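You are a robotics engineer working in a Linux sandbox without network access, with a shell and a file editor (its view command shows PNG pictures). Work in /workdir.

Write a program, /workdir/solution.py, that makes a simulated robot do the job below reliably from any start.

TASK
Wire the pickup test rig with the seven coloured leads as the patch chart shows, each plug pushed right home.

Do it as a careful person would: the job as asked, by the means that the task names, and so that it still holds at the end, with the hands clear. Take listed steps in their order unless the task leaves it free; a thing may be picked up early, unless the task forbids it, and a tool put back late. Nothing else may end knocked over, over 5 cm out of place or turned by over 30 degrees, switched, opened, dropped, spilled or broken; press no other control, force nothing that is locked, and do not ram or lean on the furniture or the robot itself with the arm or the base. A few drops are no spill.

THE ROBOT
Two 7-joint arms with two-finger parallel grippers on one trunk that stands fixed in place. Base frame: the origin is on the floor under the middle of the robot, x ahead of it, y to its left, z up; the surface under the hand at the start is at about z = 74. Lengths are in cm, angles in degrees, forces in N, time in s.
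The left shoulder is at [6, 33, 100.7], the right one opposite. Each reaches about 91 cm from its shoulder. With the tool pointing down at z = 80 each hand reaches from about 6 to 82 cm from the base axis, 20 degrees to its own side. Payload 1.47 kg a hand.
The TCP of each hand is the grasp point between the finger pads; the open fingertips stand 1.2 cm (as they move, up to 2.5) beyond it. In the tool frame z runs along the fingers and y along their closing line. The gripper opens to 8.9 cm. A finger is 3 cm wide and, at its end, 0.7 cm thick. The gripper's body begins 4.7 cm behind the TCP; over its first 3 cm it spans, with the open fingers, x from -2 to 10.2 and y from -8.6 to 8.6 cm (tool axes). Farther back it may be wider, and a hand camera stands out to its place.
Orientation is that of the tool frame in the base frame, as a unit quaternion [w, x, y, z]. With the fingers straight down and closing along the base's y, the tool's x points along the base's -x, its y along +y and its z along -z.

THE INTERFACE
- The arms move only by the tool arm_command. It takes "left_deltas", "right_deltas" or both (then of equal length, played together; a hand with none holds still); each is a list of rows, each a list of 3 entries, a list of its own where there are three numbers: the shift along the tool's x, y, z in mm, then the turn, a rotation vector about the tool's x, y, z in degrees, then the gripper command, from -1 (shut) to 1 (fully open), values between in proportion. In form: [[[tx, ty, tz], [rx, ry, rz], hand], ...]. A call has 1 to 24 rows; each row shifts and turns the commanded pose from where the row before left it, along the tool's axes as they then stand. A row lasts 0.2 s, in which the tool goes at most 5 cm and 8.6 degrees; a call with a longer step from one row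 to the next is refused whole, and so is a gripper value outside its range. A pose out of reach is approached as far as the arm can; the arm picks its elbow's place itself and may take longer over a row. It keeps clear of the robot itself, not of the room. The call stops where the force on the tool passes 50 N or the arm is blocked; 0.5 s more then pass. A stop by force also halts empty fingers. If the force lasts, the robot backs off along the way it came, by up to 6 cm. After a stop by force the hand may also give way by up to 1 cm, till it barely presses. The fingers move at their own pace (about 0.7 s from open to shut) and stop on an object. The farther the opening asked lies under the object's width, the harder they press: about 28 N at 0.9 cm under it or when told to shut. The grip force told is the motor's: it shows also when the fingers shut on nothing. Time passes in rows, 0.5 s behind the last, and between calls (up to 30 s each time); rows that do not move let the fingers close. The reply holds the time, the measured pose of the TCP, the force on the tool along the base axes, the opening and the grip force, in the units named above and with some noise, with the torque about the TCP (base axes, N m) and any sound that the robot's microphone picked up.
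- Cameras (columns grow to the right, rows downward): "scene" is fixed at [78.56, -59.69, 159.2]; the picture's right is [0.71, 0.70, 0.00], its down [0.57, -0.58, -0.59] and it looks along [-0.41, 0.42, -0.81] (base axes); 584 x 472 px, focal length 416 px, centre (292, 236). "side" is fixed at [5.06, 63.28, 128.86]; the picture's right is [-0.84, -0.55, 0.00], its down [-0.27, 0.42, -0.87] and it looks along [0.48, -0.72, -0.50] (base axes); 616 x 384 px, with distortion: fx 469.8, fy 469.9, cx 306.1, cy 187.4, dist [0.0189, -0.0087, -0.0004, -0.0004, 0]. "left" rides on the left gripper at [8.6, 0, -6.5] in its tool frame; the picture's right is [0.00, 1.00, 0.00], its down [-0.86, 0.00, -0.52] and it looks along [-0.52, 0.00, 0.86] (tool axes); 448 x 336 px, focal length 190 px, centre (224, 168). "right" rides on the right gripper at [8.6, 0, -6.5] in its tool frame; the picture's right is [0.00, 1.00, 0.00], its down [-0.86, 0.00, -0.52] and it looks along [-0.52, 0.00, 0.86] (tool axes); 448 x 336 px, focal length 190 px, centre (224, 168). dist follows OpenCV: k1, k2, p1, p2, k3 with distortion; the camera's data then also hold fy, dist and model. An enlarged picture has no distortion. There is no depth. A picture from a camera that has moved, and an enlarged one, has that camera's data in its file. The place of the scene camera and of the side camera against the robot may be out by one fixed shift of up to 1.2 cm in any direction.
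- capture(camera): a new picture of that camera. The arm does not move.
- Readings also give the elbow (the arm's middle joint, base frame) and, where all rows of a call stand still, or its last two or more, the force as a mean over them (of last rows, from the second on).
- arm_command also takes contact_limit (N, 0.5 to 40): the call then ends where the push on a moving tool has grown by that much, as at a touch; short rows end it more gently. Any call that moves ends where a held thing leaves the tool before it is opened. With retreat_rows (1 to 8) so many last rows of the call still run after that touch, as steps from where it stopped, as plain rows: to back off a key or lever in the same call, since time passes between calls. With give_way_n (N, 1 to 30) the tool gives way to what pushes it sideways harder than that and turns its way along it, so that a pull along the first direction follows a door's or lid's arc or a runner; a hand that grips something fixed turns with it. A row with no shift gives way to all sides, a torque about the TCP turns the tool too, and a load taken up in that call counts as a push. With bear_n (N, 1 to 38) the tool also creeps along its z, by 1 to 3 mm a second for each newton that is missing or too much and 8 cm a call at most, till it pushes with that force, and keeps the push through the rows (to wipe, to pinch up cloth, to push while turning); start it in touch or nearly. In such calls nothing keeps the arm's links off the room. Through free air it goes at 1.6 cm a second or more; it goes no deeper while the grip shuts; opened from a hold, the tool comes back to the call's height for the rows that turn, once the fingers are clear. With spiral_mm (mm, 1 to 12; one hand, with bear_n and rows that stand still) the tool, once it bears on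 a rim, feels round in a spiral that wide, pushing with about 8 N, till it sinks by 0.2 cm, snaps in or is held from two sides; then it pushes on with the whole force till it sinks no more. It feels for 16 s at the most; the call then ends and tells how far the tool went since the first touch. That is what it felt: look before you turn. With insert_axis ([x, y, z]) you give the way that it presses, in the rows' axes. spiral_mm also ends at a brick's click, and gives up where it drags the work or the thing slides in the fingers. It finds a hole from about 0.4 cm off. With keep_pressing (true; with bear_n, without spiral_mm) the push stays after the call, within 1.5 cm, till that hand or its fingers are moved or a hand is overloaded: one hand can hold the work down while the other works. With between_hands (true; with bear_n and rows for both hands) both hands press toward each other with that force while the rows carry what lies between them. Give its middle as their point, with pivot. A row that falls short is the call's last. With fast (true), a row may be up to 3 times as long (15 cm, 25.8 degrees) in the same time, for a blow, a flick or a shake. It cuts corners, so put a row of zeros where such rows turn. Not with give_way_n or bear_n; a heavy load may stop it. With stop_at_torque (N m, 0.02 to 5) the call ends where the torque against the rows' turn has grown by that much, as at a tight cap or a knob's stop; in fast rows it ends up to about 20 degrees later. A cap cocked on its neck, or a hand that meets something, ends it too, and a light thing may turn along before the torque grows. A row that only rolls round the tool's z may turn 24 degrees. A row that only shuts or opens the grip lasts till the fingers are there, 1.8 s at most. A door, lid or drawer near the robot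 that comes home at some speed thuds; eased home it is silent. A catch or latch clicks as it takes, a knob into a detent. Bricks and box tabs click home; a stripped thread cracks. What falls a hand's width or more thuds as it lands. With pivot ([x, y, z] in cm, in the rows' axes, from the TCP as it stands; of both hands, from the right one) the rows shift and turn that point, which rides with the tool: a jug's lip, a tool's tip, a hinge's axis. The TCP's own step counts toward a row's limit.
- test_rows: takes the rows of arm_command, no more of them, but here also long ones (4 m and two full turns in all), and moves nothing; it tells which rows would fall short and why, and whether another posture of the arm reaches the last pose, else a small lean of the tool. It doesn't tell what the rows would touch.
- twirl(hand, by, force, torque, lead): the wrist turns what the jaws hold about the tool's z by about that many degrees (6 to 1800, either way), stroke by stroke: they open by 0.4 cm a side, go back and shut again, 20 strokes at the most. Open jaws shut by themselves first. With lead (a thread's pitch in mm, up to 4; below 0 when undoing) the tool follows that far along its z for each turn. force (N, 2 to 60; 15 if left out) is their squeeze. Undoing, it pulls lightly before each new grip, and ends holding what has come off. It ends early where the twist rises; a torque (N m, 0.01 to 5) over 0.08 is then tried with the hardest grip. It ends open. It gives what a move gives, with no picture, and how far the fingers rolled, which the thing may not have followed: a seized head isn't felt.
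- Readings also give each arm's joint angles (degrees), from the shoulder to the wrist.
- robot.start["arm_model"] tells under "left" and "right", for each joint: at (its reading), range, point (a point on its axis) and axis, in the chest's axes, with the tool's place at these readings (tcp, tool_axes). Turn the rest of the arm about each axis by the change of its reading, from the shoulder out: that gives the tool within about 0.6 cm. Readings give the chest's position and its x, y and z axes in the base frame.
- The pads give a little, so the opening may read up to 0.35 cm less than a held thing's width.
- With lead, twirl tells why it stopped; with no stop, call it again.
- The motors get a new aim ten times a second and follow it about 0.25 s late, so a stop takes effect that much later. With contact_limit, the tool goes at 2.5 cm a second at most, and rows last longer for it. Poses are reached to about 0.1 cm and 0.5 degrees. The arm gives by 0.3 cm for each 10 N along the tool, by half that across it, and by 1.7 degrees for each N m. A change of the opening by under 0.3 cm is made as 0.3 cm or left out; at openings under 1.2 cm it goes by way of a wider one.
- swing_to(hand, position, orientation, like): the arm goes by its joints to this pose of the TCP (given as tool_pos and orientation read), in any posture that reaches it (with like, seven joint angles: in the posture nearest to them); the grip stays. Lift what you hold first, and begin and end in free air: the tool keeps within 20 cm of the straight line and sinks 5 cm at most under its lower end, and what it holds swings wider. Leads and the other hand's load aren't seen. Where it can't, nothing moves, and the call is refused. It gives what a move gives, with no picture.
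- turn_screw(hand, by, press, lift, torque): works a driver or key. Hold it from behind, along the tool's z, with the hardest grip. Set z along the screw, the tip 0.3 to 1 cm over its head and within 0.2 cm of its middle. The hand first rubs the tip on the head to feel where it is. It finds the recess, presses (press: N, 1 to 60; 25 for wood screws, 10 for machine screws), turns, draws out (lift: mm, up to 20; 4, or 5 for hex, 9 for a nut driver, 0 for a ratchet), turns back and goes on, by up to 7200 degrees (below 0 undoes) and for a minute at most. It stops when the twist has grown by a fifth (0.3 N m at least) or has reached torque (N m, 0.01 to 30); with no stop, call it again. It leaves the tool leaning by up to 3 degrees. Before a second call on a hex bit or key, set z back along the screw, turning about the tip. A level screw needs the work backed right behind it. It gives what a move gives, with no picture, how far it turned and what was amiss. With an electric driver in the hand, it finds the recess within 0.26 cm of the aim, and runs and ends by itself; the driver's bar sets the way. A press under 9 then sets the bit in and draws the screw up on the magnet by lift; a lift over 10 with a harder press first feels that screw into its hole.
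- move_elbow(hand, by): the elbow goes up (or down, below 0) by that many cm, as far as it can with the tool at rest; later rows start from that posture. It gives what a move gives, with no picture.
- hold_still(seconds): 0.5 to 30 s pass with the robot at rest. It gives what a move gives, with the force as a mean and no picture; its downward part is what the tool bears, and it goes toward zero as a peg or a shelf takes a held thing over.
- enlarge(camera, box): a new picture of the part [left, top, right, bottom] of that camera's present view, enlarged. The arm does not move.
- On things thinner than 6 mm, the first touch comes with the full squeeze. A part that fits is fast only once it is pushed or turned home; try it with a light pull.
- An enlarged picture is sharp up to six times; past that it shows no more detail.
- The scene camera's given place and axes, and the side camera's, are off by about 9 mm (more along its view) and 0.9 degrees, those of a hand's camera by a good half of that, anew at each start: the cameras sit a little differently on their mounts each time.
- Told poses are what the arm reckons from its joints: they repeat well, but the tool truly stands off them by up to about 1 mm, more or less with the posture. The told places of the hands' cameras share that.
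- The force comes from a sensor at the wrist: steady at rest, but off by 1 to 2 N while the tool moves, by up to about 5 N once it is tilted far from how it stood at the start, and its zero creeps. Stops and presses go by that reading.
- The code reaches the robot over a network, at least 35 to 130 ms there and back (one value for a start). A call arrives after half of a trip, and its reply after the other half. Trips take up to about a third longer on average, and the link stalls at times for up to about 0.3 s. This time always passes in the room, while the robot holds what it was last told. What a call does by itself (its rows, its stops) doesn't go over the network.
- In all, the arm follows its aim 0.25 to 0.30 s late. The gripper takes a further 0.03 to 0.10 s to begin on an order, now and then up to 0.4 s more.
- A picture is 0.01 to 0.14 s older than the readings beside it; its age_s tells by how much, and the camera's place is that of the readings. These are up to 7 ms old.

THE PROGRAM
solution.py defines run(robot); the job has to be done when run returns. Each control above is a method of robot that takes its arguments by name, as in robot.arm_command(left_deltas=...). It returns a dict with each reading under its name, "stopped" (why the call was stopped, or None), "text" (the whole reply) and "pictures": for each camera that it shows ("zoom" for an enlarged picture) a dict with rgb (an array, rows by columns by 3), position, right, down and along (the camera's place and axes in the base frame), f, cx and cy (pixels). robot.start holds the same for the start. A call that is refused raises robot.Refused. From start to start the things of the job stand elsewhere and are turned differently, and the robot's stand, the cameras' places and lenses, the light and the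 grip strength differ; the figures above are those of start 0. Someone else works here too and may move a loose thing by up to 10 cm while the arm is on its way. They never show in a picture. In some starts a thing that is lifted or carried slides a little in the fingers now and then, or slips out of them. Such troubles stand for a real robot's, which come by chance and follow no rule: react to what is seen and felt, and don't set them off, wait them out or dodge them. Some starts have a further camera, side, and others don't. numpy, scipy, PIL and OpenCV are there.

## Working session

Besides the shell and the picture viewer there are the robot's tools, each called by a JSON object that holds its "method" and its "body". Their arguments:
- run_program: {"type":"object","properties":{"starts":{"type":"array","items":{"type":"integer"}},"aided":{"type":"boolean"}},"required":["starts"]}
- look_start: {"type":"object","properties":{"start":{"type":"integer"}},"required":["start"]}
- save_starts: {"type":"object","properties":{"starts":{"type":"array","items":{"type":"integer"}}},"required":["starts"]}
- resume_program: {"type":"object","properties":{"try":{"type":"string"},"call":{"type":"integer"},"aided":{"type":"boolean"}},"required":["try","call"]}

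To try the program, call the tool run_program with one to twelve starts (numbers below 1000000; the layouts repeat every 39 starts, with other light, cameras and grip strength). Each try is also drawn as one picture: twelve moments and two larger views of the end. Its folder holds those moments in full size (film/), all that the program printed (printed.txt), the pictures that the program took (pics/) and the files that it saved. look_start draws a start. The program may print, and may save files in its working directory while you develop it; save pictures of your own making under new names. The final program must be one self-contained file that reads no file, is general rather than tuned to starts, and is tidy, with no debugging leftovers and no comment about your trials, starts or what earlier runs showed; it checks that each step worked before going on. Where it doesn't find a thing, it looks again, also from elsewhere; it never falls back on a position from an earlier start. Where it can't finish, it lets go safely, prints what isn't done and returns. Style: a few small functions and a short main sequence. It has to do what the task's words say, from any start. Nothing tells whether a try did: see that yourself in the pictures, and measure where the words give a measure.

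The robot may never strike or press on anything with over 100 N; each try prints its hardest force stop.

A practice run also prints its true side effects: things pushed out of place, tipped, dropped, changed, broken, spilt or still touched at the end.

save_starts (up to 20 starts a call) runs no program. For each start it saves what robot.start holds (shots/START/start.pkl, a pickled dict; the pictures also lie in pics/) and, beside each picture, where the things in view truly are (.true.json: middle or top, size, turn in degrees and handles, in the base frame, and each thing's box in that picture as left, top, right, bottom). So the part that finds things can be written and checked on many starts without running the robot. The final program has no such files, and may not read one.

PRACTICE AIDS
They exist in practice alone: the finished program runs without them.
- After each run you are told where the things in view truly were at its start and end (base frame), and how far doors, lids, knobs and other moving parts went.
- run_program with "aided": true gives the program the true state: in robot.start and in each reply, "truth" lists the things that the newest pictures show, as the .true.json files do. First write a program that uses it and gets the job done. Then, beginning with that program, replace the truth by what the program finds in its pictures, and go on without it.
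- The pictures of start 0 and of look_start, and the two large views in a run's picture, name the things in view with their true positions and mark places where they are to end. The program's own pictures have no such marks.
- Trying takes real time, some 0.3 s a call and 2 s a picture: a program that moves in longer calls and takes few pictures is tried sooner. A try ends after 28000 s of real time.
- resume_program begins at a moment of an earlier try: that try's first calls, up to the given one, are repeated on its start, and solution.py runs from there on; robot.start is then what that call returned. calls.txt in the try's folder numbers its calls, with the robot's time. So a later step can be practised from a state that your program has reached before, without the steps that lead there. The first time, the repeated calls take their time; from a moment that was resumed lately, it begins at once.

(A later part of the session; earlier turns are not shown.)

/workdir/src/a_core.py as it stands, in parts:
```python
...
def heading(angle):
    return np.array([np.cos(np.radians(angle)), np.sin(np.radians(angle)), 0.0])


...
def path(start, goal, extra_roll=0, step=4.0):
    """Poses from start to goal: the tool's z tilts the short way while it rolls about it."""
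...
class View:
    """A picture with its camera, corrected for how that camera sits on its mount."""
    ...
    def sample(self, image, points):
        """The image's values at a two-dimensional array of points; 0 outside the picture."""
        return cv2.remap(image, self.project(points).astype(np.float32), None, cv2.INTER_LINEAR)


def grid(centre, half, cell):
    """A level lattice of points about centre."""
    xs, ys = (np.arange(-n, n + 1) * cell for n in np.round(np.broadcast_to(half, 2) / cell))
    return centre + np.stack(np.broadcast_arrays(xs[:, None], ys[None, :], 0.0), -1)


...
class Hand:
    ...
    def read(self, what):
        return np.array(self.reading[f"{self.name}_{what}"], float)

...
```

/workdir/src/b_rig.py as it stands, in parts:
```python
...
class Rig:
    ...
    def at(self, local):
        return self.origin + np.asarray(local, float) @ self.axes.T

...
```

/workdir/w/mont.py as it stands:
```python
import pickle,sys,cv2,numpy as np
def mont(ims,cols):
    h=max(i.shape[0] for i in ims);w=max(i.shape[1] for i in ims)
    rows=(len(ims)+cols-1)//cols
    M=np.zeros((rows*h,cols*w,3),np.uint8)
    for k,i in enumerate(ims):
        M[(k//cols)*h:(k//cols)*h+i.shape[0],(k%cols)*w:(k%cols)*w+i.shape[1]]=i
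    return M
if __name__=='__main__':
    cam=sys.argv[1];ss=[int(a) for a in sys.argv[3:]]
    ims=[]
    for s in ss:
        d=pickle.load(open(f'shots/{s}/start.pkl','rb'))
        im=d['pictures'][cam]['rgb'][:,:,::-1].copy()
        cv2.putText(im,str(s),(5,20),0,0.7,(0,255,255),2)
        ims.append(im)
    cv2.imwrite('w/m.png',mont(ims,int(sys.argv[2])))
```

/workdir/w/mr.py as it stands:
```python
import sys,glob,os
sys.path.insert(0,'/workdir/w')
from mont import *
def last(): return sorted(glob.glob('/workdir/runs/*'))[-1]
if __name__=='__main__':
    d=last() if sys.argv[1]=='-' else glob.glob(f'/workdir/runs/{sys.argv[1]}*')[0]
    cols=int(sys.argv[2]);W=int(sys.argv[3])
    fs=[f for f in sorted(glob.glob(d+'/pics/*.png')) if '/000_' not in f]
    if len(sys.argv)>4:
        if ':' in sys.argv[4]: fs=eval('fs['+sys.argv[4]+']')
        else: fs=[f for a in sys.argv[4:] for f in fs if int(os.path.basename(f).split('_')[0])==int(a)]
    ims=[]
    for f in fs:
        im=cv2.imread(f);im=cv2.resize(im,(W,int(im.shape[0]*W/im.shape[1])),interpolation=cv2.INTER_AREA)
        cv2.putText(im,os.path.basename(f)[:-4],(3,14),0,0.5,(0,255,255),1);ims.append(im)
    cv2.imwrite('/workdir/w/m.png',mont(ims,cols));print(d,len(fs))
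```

View /workdir/w/m.png

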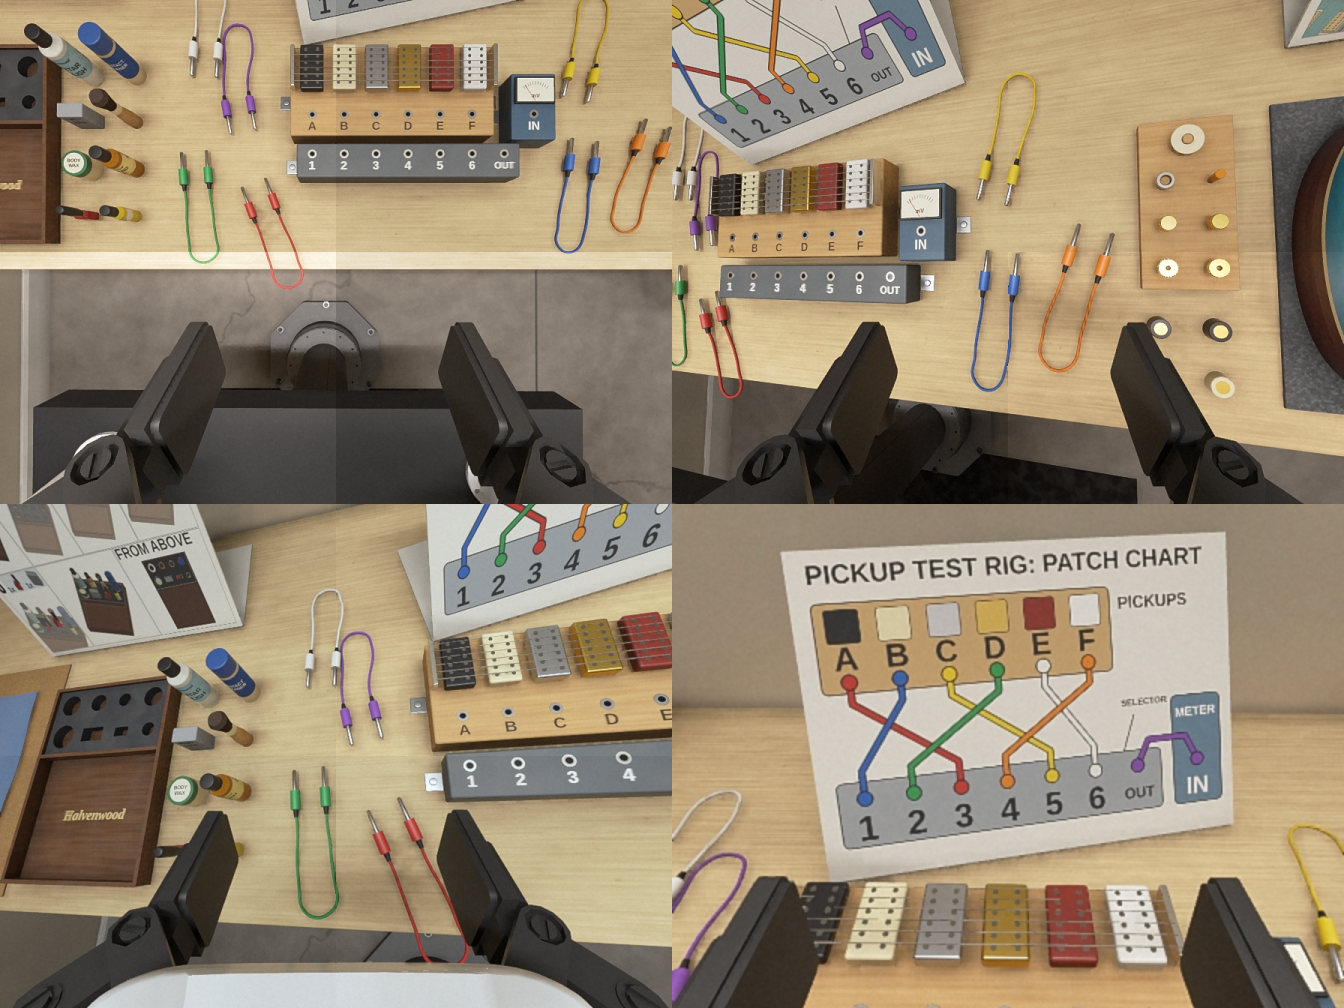

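{"method": "run_program", "body": {"starts": [5,26,10,27,4,3,1,12,11,14]}}

```text
start 5: the program ran to its end; ended at 72 s after 57 calls; force stops 0; side effects: none; picture: runs/009_start5/film.png
truly, at the start (base frame, cm): green patch lead middle [23.3, 34.5, 74.0]; green plug middle [30.9, 40.9, 74.7], turned -63.0 degrees; green plug middle [32.9, 37.2, 74.7], turned -63.0 degrees; red patch lead middle [26.1, 27.4, 74.3]; red plug middle [36.0, 28.5, 74.7], turned -96.0 degrees; red plug middle [35.6, 24.3, 74.7], turned -96.0 degrees; white patch lead middle [65.5, 42.4, 74.3]; white plug middle [55.6, 41.7, 74.7], turned 106.0 degrees; white plug middle [56.7, 37.7, 74.7], turned 106.0 degrees; purple patch lead middle [61.9, 32.5, 74.3]; purple plug middle [52.1, 31.7, 74.7], turned 106.0 degrees; purple plug middle [53.2, 27.7, 74.7], turned 106.0 degrees; blue patch lead middle [34.9, -30.5, 74.4]; blue plug middle [43.0, -24.2, 74.7], turned -62.0 degrees; blue plug middle [44.3, -28.0, 74.7], turned -63.0 degrees; orange patch lead middle [32.4, -36.2, 74.4]
truly, at the end (base frame, cm): green patch lead middle [23.3, 34.5, 74.0]; green plug middle [30.9, 40.9, 74.7], turned -63.0 degrees; green plug middle [32.9, 37.2, 74.7], turned -63.0 degrees; red patch lead middle [26.1, 27.4, 74.3]; red plug middle [36.0, 28.5, 74.7], turned -96.0 degrees; red plug middle [35.6, 24.3, 74.7], turned -96.0 degrees; white patch lead middle [65.5, 42.4, 74.3]; white plug middle [55.6, 41.7, 74.7], turned 106.0 degrees; white plug middle [56.7, 37.7, 74.7], turned 106.0 degrees; purple patch lead middle [61.9, 32.5, 74.3]; purple plug middle [52.1, 31.7, 74.7], turned 106.0 degrees; purple plug middle [53.2, 27.7, 74.7], turned 106.0 degrees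; blue patch lead middle [34.9, -30.5, 74.4]; blue plug middle [43.0, -24.2, 74.7], turned -62.0 degrees; blue plug middle [44.3, -28.0, 74.7], turned -63.0 degrees; orange patch lead middle [32.4, -36.2, 74.4]
chart right None 5.9 [-26.2 -54.   82.9 137.3 160.5  -4.1 -90.9]

start 26: the program ran to its end; ended at 70 s after 57 calls; force stops 0; side effects: none; picture: runs/009_start26/film.png
truly, at the start (base frame, cm): green patch lead middle [40.6, 27.1, 74.2]; green plug middle [49.4, 31.7, 74.7], turned -75.0 degrees; green plug middle [50.5, 27.7, 74.7], turned -75.0 degrees; red patch lead middle [40.0, 16.8, 74.2]; red plug middle [49.6, 19.5, 74.7], turned -87.0 degrees; red plug middle [49.9, 15.3, 74.7], turned -87.0 degrees; white patch lead middle [70.7, 33.8, 74.3]; white plug middle [61.0, 30.9, 74.7], turned 125.0 degrees; white plug middle [63.5, 27.5, 74.7], turned 125.0 degrees; purple patch lead middle [71.9, 15.2, 74.3]; purple plug middle [63.7, 20.2, 74.7], turned 63.0 degrees; purple plug middle [61.8, 16.4, 74.7], turned 63.0 degrees; blue patch lead middle [42.8, -36.3, 74.3]; blue plug middle [51.9, -32.2, 74.7], turned -77.0 degrees; blue plug middle [52.8, -36.3, 74.7], turned -77.0 degrees; orange patch lead middle [44.1, -49.4, 74.3]
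truly, at the end (base frame, cm): green patch lead middle [40.6, 27.1, 74.2]; green plug middle [49.4, 31.7, 74.7], turned -75.0 degrees; green plug middle [50.5, 27.7, 74.7], turned -75.0 degrees; red patch lead middle [40.0, 16.8, 74.2]; red plug middle [49.6, 19.5, 74.7], turned -87.0 degrees; red plug middle [49.9, 15.3, 74.7], turned -87.0 degrees; white patch lead middle [70.7, 33.8, 74.3]; white plug middle [61.0, 30.9, 74.7], turned 125.0 degrees; white plug middle [63.5, 27.5, 74.7], turned 125.0 degrees; purple patch lead middle [71.9, 15.2, 74.3]; purple plug middle [63.7, 20.2, 74.7], turned 63.0 degrees; purple plug middle [61.8, 16.4, 74.7], turned 63.0 degrees; blue patch lead middle [42.8, -36.3, 74.3]; blue plug middle [51.9, -32.2, 74.7], turned -77.0 degrees; blue plug middle [52.8, -36.3, 74.7], turned -77.0 degrees; orange patch lead middle [44.1, -49.4, 74.3]
chart right None 0.7 [ -57.7  -71.5   88.1  124.8  175.4    3.2 -101.2]

start 10: the program ran to its end; ended at 71 s after 57 calls; force stops 0; side effects: none; picture: runs/009_start10/film.png
truly, at the start (base frame, cm): green patch lead middle [37.9, 30.7, 74.3]; green plug middle [46.0, 36.1, 74.7], turned -72.0 degrees; green plug middle [48.1, 31.8, 74.7], turned -73.0 degrees; red patch lead middle [36.9, 28.6, 74.7]; red plug middle [46.2, 25.4, 74.7], turned -117.0 degrees; red plug middle [44.7, 22.7, 74.7], turned -116.0 degrees; white patch lead middle [66.5, 31.4, 74.3]; white plug middle [57.2, 34.6, 74.7], turned 81.0 degrees; white plug middle [56.6, 30.5, 74.7], turned 81.0 degrees; purple patch lead middle [76.2, 25.6, 74.3]; purple plug middle [66.6, 28.1, 74.7], turned 87.0 degrees; purple plug middle [66.4, 23.9, 74.7], turned 87.0 degrees; blue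 patch lead middle [32.0, -33.0, 73.8]; blue plug middle [41.3, -29.3, 74.7], turned -80.0 degrees; blue plug middle [41.9, -33.4, 74.7], turned -81.0 degrees; orange patch lead middle [37.8, -44.2, 74.3]
truly, at the end (base frame, cm): green patch lead middle [37.9, 30.7, 74.3]; green plug middle [46.0, 36.1, 74.7], turned -72.0 degrees; green plug middle [48.1, 31.8, 74.7], turned -73.0 degrees; red patch lead middle [36.9, 28.6, 74.7]; red plug middle [46.2, 25.4, 74.7], turned -117.0 degrees; red plug middle [44.7, 22.7, 74.7], turned -116.0 degrees; white patch lead middle [66.5, 31.4, 74.3]; white plug middle [57.2, 34.6, 74.7], turned 81.0 degrees; white plug middle [56.6, 30.5, 74.7], turned 81.0 degrees; purple patch lead middle [76.2, 25.6, 74.3]; purple plug middle [66.6, 28.1, 74.7], turned 87.0 degrees; purple plug middle [66.4, 23.9, 74.7], turned 87.0 degrees; blue patch lead middle [32.0, -33.0, 73.8]; blue plug middle [41.3, -29.3, 74.7], turned -80.0 degrees; blue plug middle [41.9, -33.4, 74.7], turned -81.0 degrees; orange patch lead middle [37.8, -44.2, 74.3]

start 27: the program ran to its end; ended at 76 s after 57 calls; force stops 0; side effects: none; picture: runs/009_start27/film.png
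truly, at the start (base frame, cm): green patch lead middle [34.3, 24.2, 74.3]; green plug middle [44.2, 22.6, 74.7], turned -112.0 degrees; green plug middle [42.6, 18.7, 74.7], turned -112.0 degrees; red patch lead middle [25.1, 7.8, 74.2]; red plug middle [34.8, 10.0, 74.7], turned -89.0 degrees; red plug middle [34.9, 5.8, 74.7], turned -89.0 degrees; white patch lead middle [66.4, 15.7, 74.3]; white plug middle [57.0, 19.1, 74.7], turned 82.0 degrees; white plug middle [56.4, 14.9, 74.7], turned 82.0 degrees; purple patch lead middle [70.3, 6.7, 74.3]; purple plug middle [61.3, 10.7, 74.7], turned 78.0 degrees; purple plug middle [60.4, 6.6, 74.7], turned 78.0 degrees; blue patch lead middle [24.6, -38.4, 74.2]; blue plug middle [34.0, -35.1, 74.7], turned -82.0 degrees; blue plug middle [34.5, -39.2, 74.7], turned -82.0 degrees; orange patch lead middle [39.9, -53.6, 74.3]
truly, at the end (base frame, cm): green patch lead middle [34.3, 24.2, 74.3]; green plug middle [44.2, 22.6, 74.7], turned -112.0 degrees; green plug middle [42.6, 18.7, 74.7], turned -112.0 degrees; red patch lead middle [25.1, 7.8, 74.2]; red plug middle [34.8, 10.0, 74.7], turned -89.0 degrees; red plug middle [34.9, 5.8, 74.7], turned -89.0 degrees; white patch lead middle [66.4, 15.7, 74.3]; white plug middle [57.0, 19.1, 74.7], turned 82.0 degrees; white plug middle [56.4, 14.9, 74.7], turned 82.0 degrees; purple patch lead middle [70.3, 6.7, 74.3]; purple plug middle [61.3, 10.7, 74.7], turned 78.0 degrees; purple plug middle [60.4, 6.6, 74.7], turned 78.0 degrees; blue patch lead middle [24.6, -38.4, 74.2]; blue plug middle [34.0, -35.1, 74.7], turned -82.0 degrees; blue plug middle [34.5, -39.2, 74.7], turned -82.0 degrees; orange patch lead middle [39.9, -53.6, 74.3]

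start 4: the program ran to its end; ended at 70 s after 57 calls; force stops 0; side effects: none; picture: runs/009_start4/film.png
truly, at the start (base frame, cm): green patch lead middle [34.0, 31.9, 74.3]; green plug middle [41.9, 37.9, 74.7], turned -65.0 degrees; green plug middle [43.7, 34.1, 74.7], turned -65.0 degrees; red patch lead middle [34.7, 19.1, 74.3]; red plug middle [43.5, 23.7, 74.7], turned -75.0 degrees; red plug middle [44.6, 19.6, 74.7], turned -75.0 degrees; white patch lead middle [64.4, 32.2, 74.3]; white plug middle [56.3, 37.8, 74.7], turned 67.0 degrees; white plug middle [54.7, 33.9, 74.7], turned 67.0 degrees; purple patch lead middle [66.8, 24.0, 74.3]; purple plug middle [57.9, 28.4, 74.7], turned 76.0 degrees; purple plug middle [56.9, 24.3, 74.7], turned 76.0 degrees; blue patch lead middle [32.0, -36.3, 74.3]; blue plug middle [39.2, -29.3, 74.7], turned -58.0 degrees; blue plug middle [41.4, -32.9, 74.7], turned -58.0 degrees; orange patch lead middle [44.2, -45.7, 74.3]
truly, at the end (base frame, cm): green patch lead middle [34.0, 31.9, 74.3]; green plug middle [41.9, 37.9, 74.7], turned -65.0 degrees; green plug middle [43.7, 34.1, 74.7], turned -65.0 degrees; red patch lead middle [34.7, 19.1, 74.3]; red plug middle [43.5, 23.7, 74.7], turned -75.0 degrees; red plug middle [44.6, 19.6, 74.7], turned -75.0 degrees; white patch lead middle [64.4, 32.2, 74.3]; white plug middle [56.3, 37.8, 74.7], turned 67.0 degrees; white plug middle [54.7, 33.9, 74.7], turned 67.0 degrees; purple patch lead middle [66.8, 24.0, 74.3]; purple plug middle [57.9, 28.4, 74.7], turned 76.0 degrees; purple plug middle [56.9, 24.3, 74.7], turned 76.0 degrees; blue patch lead middle [32.0, -36.3, 74.3]; blue plug middle [39.2, -29.3, 74.7], turned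 -58.0 degrees; blue plug middle [41.4, -32.9, 74.7], turned -58.0 degrees; orange patch lead middle [44.2, -45.7, 74.3]

start 3: the program ran to its end; ended at 70 s after 57 calls; force stops 0; side effects: none; picture: runs/009_start3/film.png
truly, at the start (base frame, cm): green patch lead middle [39.8, 27.3, 74.3]; green plug middle [49.2, 30.6, 74.7], turned -83.0 degrees; green plug middle [49.7, 26.4, 74.7], turned -83.0 degrees; red patch lead middle [34.0, 4.5, 74.1]; red plug middle [41.1, 11.5, 74.7], turned -58.0 degrees; red plug middle [43.4, 7.9, 74.7], turned -58.0 degrees; white patch lead middle [70.3, 28.3, 74.3]; white plug middle [61.2, 32.2, 74.7], turned 78.0 degrees; white plug middle [60.4, 28.1, 74.7], turned 78.0 degrees; purple patch lead middle [80.7, 15.1, 74.3]; purple plug middle [72.5, 20.7, 74.7], turned 68.0 degrees; purple plug middle [70.9, 16.8, 74.7], turned 68.0 degrees; blue patch lead middle [40.0, -35.9, 74.3]; blue plug middle [49.5, -32.8, 74.7], turned -84.0 degrees; blue plug middle [49.9, -37.0, 74.7], turned -84.0 degrees; orange patch lead middle [56.4, -44.3, 74.3]
truly, at the end (base frame, cm): green patch lead middle [39.8, 27.3, 74.3]; green plug middle [49.2, 30.6, 74.7], turned -83.0 degrees; green plug middle [49.7, 26.4, 74.7], turned -83.0 degrees; red patch lead middle [34.0, 4.5, 74.1]; red plug middle [41.1, 11.5, 74.7], turned -58.0 degrees; red plug middle [43.4, 7.9, 74.7], turned -58.0 degrees; white patch lead middle [70.3, 28.3, 74.3]; white plug middle [61.2, 32.2, 74.7], turned 78.0 degrees; white plug middle [60.4, 28.1, 74.7], turned 78.0 degrees; purple patch lead middle [80.7, 15.1, 74.3]; purple plug middle [72.5, 20.7, 74.7], turned 68.0 degrees; purple plug middle [70.9,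 16.8, 74.7], turned 68.0 degrees; blue patch lead middle [40.0, -35.9, 74.3]; blue plug middle [49.5, -32.8, 74.7], turned -84.0 degrees; blue plug middle [49.9, -37.0, 74.7], turned -84.0 degrees; orange patch lead middle [56.4, -44.3, 74.3]

start 1: the program ran to its end; ended at 71 s after 56 calls; force stops 0; side effects: none; picture: runs/009_start1/film.png
truly, at the start (base frame, cm): green patch lead middle [42.8, 20.2, 74.3]; green plug middle [51.3, 25.4, 74.7], turned -71.0 degrees; green plug middle [52.7, 21.4, 74.7], turned -71.0 degrees; red patch lead middle [40.7, 11.9, 74.3]; red plug middle [50.4, 14.0, 74.7], turned -90.0 degrees; red plug middle [50.5, 9.9, 74.7], turned -90.0 degrees; white patch lead middle [74.0, 27.1, 74.3]; white plug middle [64.1, 27.5, 74.7], turned 100.0 degrees; white plug middle [64.8, 23.4, 74.7], turned 100.0 degrees; purple patch lead middle [82.4, 11.9, 74.3]; purple plug middle [72.7, 13.7, 74.7], turned 91.0 degrees; purple plug middle [72.7, 9.6, 74.7], turned 91.0 degrees; blue patch lead middle [37.3, -37.7, 74.3]; blue plug middle [44.9, -31.2, 74.7], turned -62.0 degrees; blue plug middle [46.9, -34.9, 74.7], turned -62.0 degrees; orange patch lead middle [43.3, -48.9, 74.3]
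truly, at the end (base frame, cm): green patch lead middle [42.8, 20.2, 74.3]; green plug middle [51.3, 25.4, 74.7], turned -71.0 degrees; green plug middle [52.7, 21.4, 74.7], turned -71.0 degrees; red patch lead middle [40.7, 11.9, 74.3]; red plug middle [50.4, 14.0, 74.7], turned -90.0 degrees; red plug middle [50.5, 9.9, 74.7], turned -90.0 degrees; white patch lead middle [74.0, 27.1, 74.3]; white plug middle [64.1, 27.5, 74.7], turned 100.0 degrees; white plug middle [64.8, 23.4, 74.7], turned 100.0 degrees; purple patch lead middle [82.4, 11.9, 74.3]; purple plug middle [72.7, 13.7, 74.7], turned 91.0 degrees; purple plug middle [72.7, 9.6, 74.7], turned 91.0 degrees; blue patch lead middle [37.3, -37.7, 74.3]; blue plug middle [44.9, -31.2, 74.7], turned -62.0 degrees; blue plug middle [46.9, -34.9, 74.7], turned -62.0 degrees; orange patch lead middle [43.3, -48.9, 74.3]

start 12: the program ran to its end; ended at 73 s after 57 calls; force stops 0; side effects: none; picture: runs/009_start12/film.png
truly, at the start (base frame, cm): green patch lead middle [38.4, 31.5, 74.3]; green plug middle [48.4, 30.7, 74.7], turned -106.0 degrees; green plug middle [47.2, 26.7, 74.7], turned -106.0 degrees; red patch lead middle [38.8, 17.0, 74.3]; red plug middle [48.0, 20.9, 74.7], turned -79.0 degrees; red plug middle [48.8, 16.8, 74.7], turned -79.0 degrees; white patch lead middle [69.3, 25.7, 74.3]; white plug middle [62.4, 32.8, 74.7], turned 56.0 degrees; white plug middle [60.1, 29.3, 74.7], turned 56.0 degrees; purple patch lead middle [81.2, 12.3, 74.3]; purple plug middle [72.7, 17.4, 74.7], turned 71.0 degrees; purple plug middle [71.3, 13.4, 74.7], turned 71.0 degrees; blue patch lead middle [41.5, -32.4, 74.3]; blue plug middle [51.4, -32.8, 74.7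], turned -105.0 degrees; blue plug middle [50.3, -36.9, 74.7], turned -105.0 degrees; orange patch lead middle [49.3, -49.2, 74.3]
truly, at the end (base frame, cm): green patch lead middle [38.4, 31.5, 74.3]; green plug middle [48.4, 30.7, 74.7], turned -106.0 degrees; green plug middle [47.2, 26.7, 74.7], turned -106.0 degrees; red patch lead middle [38.8, 17.0, 74.3]; red plug middle [48.0, 20.9, 74.7], turned -79.0 degrees; red plug middle [48.8, 16.8, 74.7], turned -79.0 degrees; white patch lead middle [69.3, 25.7, 74.3]; white plug middle [62.4, 32.8, 74.7], turned 56.0 degrees; white plug middle [60.1, 29.3, 74.7], turned 56.0 degrees; purple patch lead middle [81.2, 12.3, 74.3]; purple plug middle [72.7, 17.4, 74.7], turned 71.0 degrees; purple plug middle [71.3, 13.4, 74.7], turned 71.0 degrees; blue patch lead middle [41.5, -32.4, 74.3]; blue plug middle [51.4, -32.8, 74.7], turned -105.0 degrees; blue plug middle [50.3, -36.9, 74.7], turned -105.0 degrees; orange patch lead middle [49.3, -49.2, 74.3]

start 11: the program ran to its end; ended at 70 s after 57 calls; force stops 0; side effects: none; picture: runs/009_start11/film.png
truly, at the start (base frame, cm): green patch lead middle [26.6, 36.1, 74.3]; green plug middle [35.5, 40.5, 74.7], turned -76.0 degrees; green plug middle [36.5, 36.4, 74.7], turned -76.0 degrees; red patch lead middle [27.0, 29.0, 74.3]; red plug middle [36.4, 32.0, 74.7], turned -84.0 degrees; red plug middle [36.9, 27.8, 74.7], turned -84.0 degrees; white patch lead middle [57.3, 42.7, 74.3]; white plug middle [47.4, 42.7, 74.7], turned 102.0 degrees; white plug middle [48.3, 38.6, 74.7], turned 102.0 degrees; purple patch lead middle [64.6, 26.2, 74.3]; purple plug middle [56.1, 30.5, 74.7], turned 67.0 degrees; purple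 plug middle [54.4, 26.6, 74.7], turned 67.0 degrees; blue patch lead middle [25.8, -29.3, 74.3]; blue plug middle [32.3, -21.8, 74.7], turned -53.0 degrees; blue plug middle [34.9, -25.1, 74.7], turned -53.0 degrees; orange patch lead middle [32.1, -38.6, 74.3]
truly, at the end (base frame, cm): green patch lead middle [26.6, 36.1, 74.3]; green plug middle [35.5, 40.5, 74.7], turned -76.0 degrees; green plug middle [36.5, 36.4, 74.7], turned -76.0 degrees; red patch lead middle [27.0, 29.0, 74.3]; red plug middle [36.4, 32.0, 74.7], turned -84.0 degrees; red plug middle [36.9, 27.8, 74.7], turned -84.0 degrees; white patch lead middle [57.3, 42.7, 74.3]; white plug middle [47.4, 42.7, 74.7], turned 102.0 degrees; white plug middle [48.3, 38.6, 74.7], turned 102.0 degrees; purple patch lead middle [64.6, 26.2, 74.3]; purple plug middle [56.1, 30.5, 74.7], turned 67.0 degrees; purple plug middle [54.4, 26.6, 74.7], turned 67.0 degrees; blue patch lead middle [25.8, -29.3, 74.3]; blue plug middle [32.3, -21.8, 74.7], turned -53.0 degrees; blue plug middle [34.9, -25.1, 74.7], turned -53.0 degrees; orange patch lead middle [32.1, -38.6, 74.3]
chart right None 4.8 [-18.5 -59.3  86.5 137.5 155.5 -13.6 -78.1]

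start 14: the program ran to its end; ended at 72 s after 57 calls; force stops 0; side effects: none; picture: runs/009_start14/film.png
truly, at the start (base frame, cm): green patch lead middle [38.8, 26.5, 74.1]; green plug middle [48.7, 25.0, 74.7], turned -110.0 degrees; green plug middle [47.2, 21.0, 74.7], turned -111.0 degrees; red patch lead middle [50.0, 15.0, 74.3]; red plug middle [59.9, 15.6, 74.7], turned -98.0 degrees; red plug middle [59.3, 11.5, 74.7], turned -98.0 degrees; white patch lead middle [78.6, 30.0, 74.3]; white plug middle [69.1, 27.2, 74.7], turned 118.0 degrees; white plug middle [71.0, 23.5, 74.7], turned 118.0 degrees; purple patch lead middle [83.4, 14.5, 74.3]; purple plug middle [75.4, 17.6, 74.7], turned 79.0 degrees; purple plug middle [74.6, 13.5, 74.7], turned 79.0 degrees; blue patch lead middle [49.1, -31.4, 74.3]; blue plug middle [58.2, -35.3, 74.7], turned -125.0 degrees; blue plug middle [55.8, -38.8, 74.7], turned -125.0 degrees; orange patch lead middle [44.2, -52.9, 74.3]
truly, at the end (base frame, cm): green patch lead middle [38.8, 26.5, 74.1]; green plug middle [48.7, 25.0, 74.7], turned -110.0 degrees; green plug middle [47.2, 21.0, 74.7], turned -111.0 degrees; red patch lead middle [50.0, 15.0, 74.3]; red plug middle [59.9, 15.6, 74.7], turned -98.0 degrees; red plug middle [59.3, 11.5, 74.7], turned -98.0 degrees; white patch lead middle [78.6, 30.0, 74.3]; white plug middle [69.1, 27.2, 74.7], turned 118.0 degrees; white plug middle [71.0, 23.5, 74.7], turned 118.0 degrees; purple patch lead middle [83.4, 14.5, 74.3]; purple plug middle [75.4, 17.6, 74.7], turned 79.0 degrees; purple plug middle [74.6, 13.5, 74.7], turned 79.0 degrees; blue patch lead middle [49.1, -31.4, 74.3]; blue plug middle [58.2, -35.3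, 74.7], turned -125.0 degrees; blue plug middle [55.8, -38.8, 74.7], turned -125.0 degrees; orange patch lead middle [44.2, -52.9, 74.3]
```

```bash
cd /workdir
cat > w/col.py <<'E'
import sys,glob,pickle,json,collections;sys.path.insert(0,'/workdir/w')
exec(open('/workdir/src/a_core.py').read()+open('/workdir/src/b_rig.py').read())
from mont import mont
np.set_printoptions(precision=2,suppress=True,linewidth=200)
def truth(s):
    seen={}
    for f in glob.glob(f'/workdir/shots/{s}/pics/*.true.json'):
        for t in json.load(open(f))['things']:
            if 'plug' in t['name']:seen[tuple(t['centre'])]=(t['name'].split()[0],np.array(t['centre'])-heading(t['yaw']+90)*.75,heading(t['yaw']+90))
    return list(seen.values())
def data():
    for f in sorted(glob.glob('/workdir/runs/00[89]*/d.pkl')):
        yield int(f.split('start')[1].split('/')[0]),pickle.load(open(f,'rb'))
if __name__=='__main__':
  ims=[]
  for s,D in data():
    rig=Rig(*D['rigright']);row=[]
    for h,c in(('left',[3,16,-3.1]),('right',[3,-44,-3.1])):
        v=View(D['home'+h][0],D['mount'+h])
        row.append(v.sample(v.rgb,grid(rig.at(c),(22,14),.125))[::-1,::-1])
    ims.append(np.hstack(row))
  cv2.imwrite('/workdir/w/m.png',mont(ims,4)[...,::-1])
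E
python3 w/col.py
```

```text
(no output)
```

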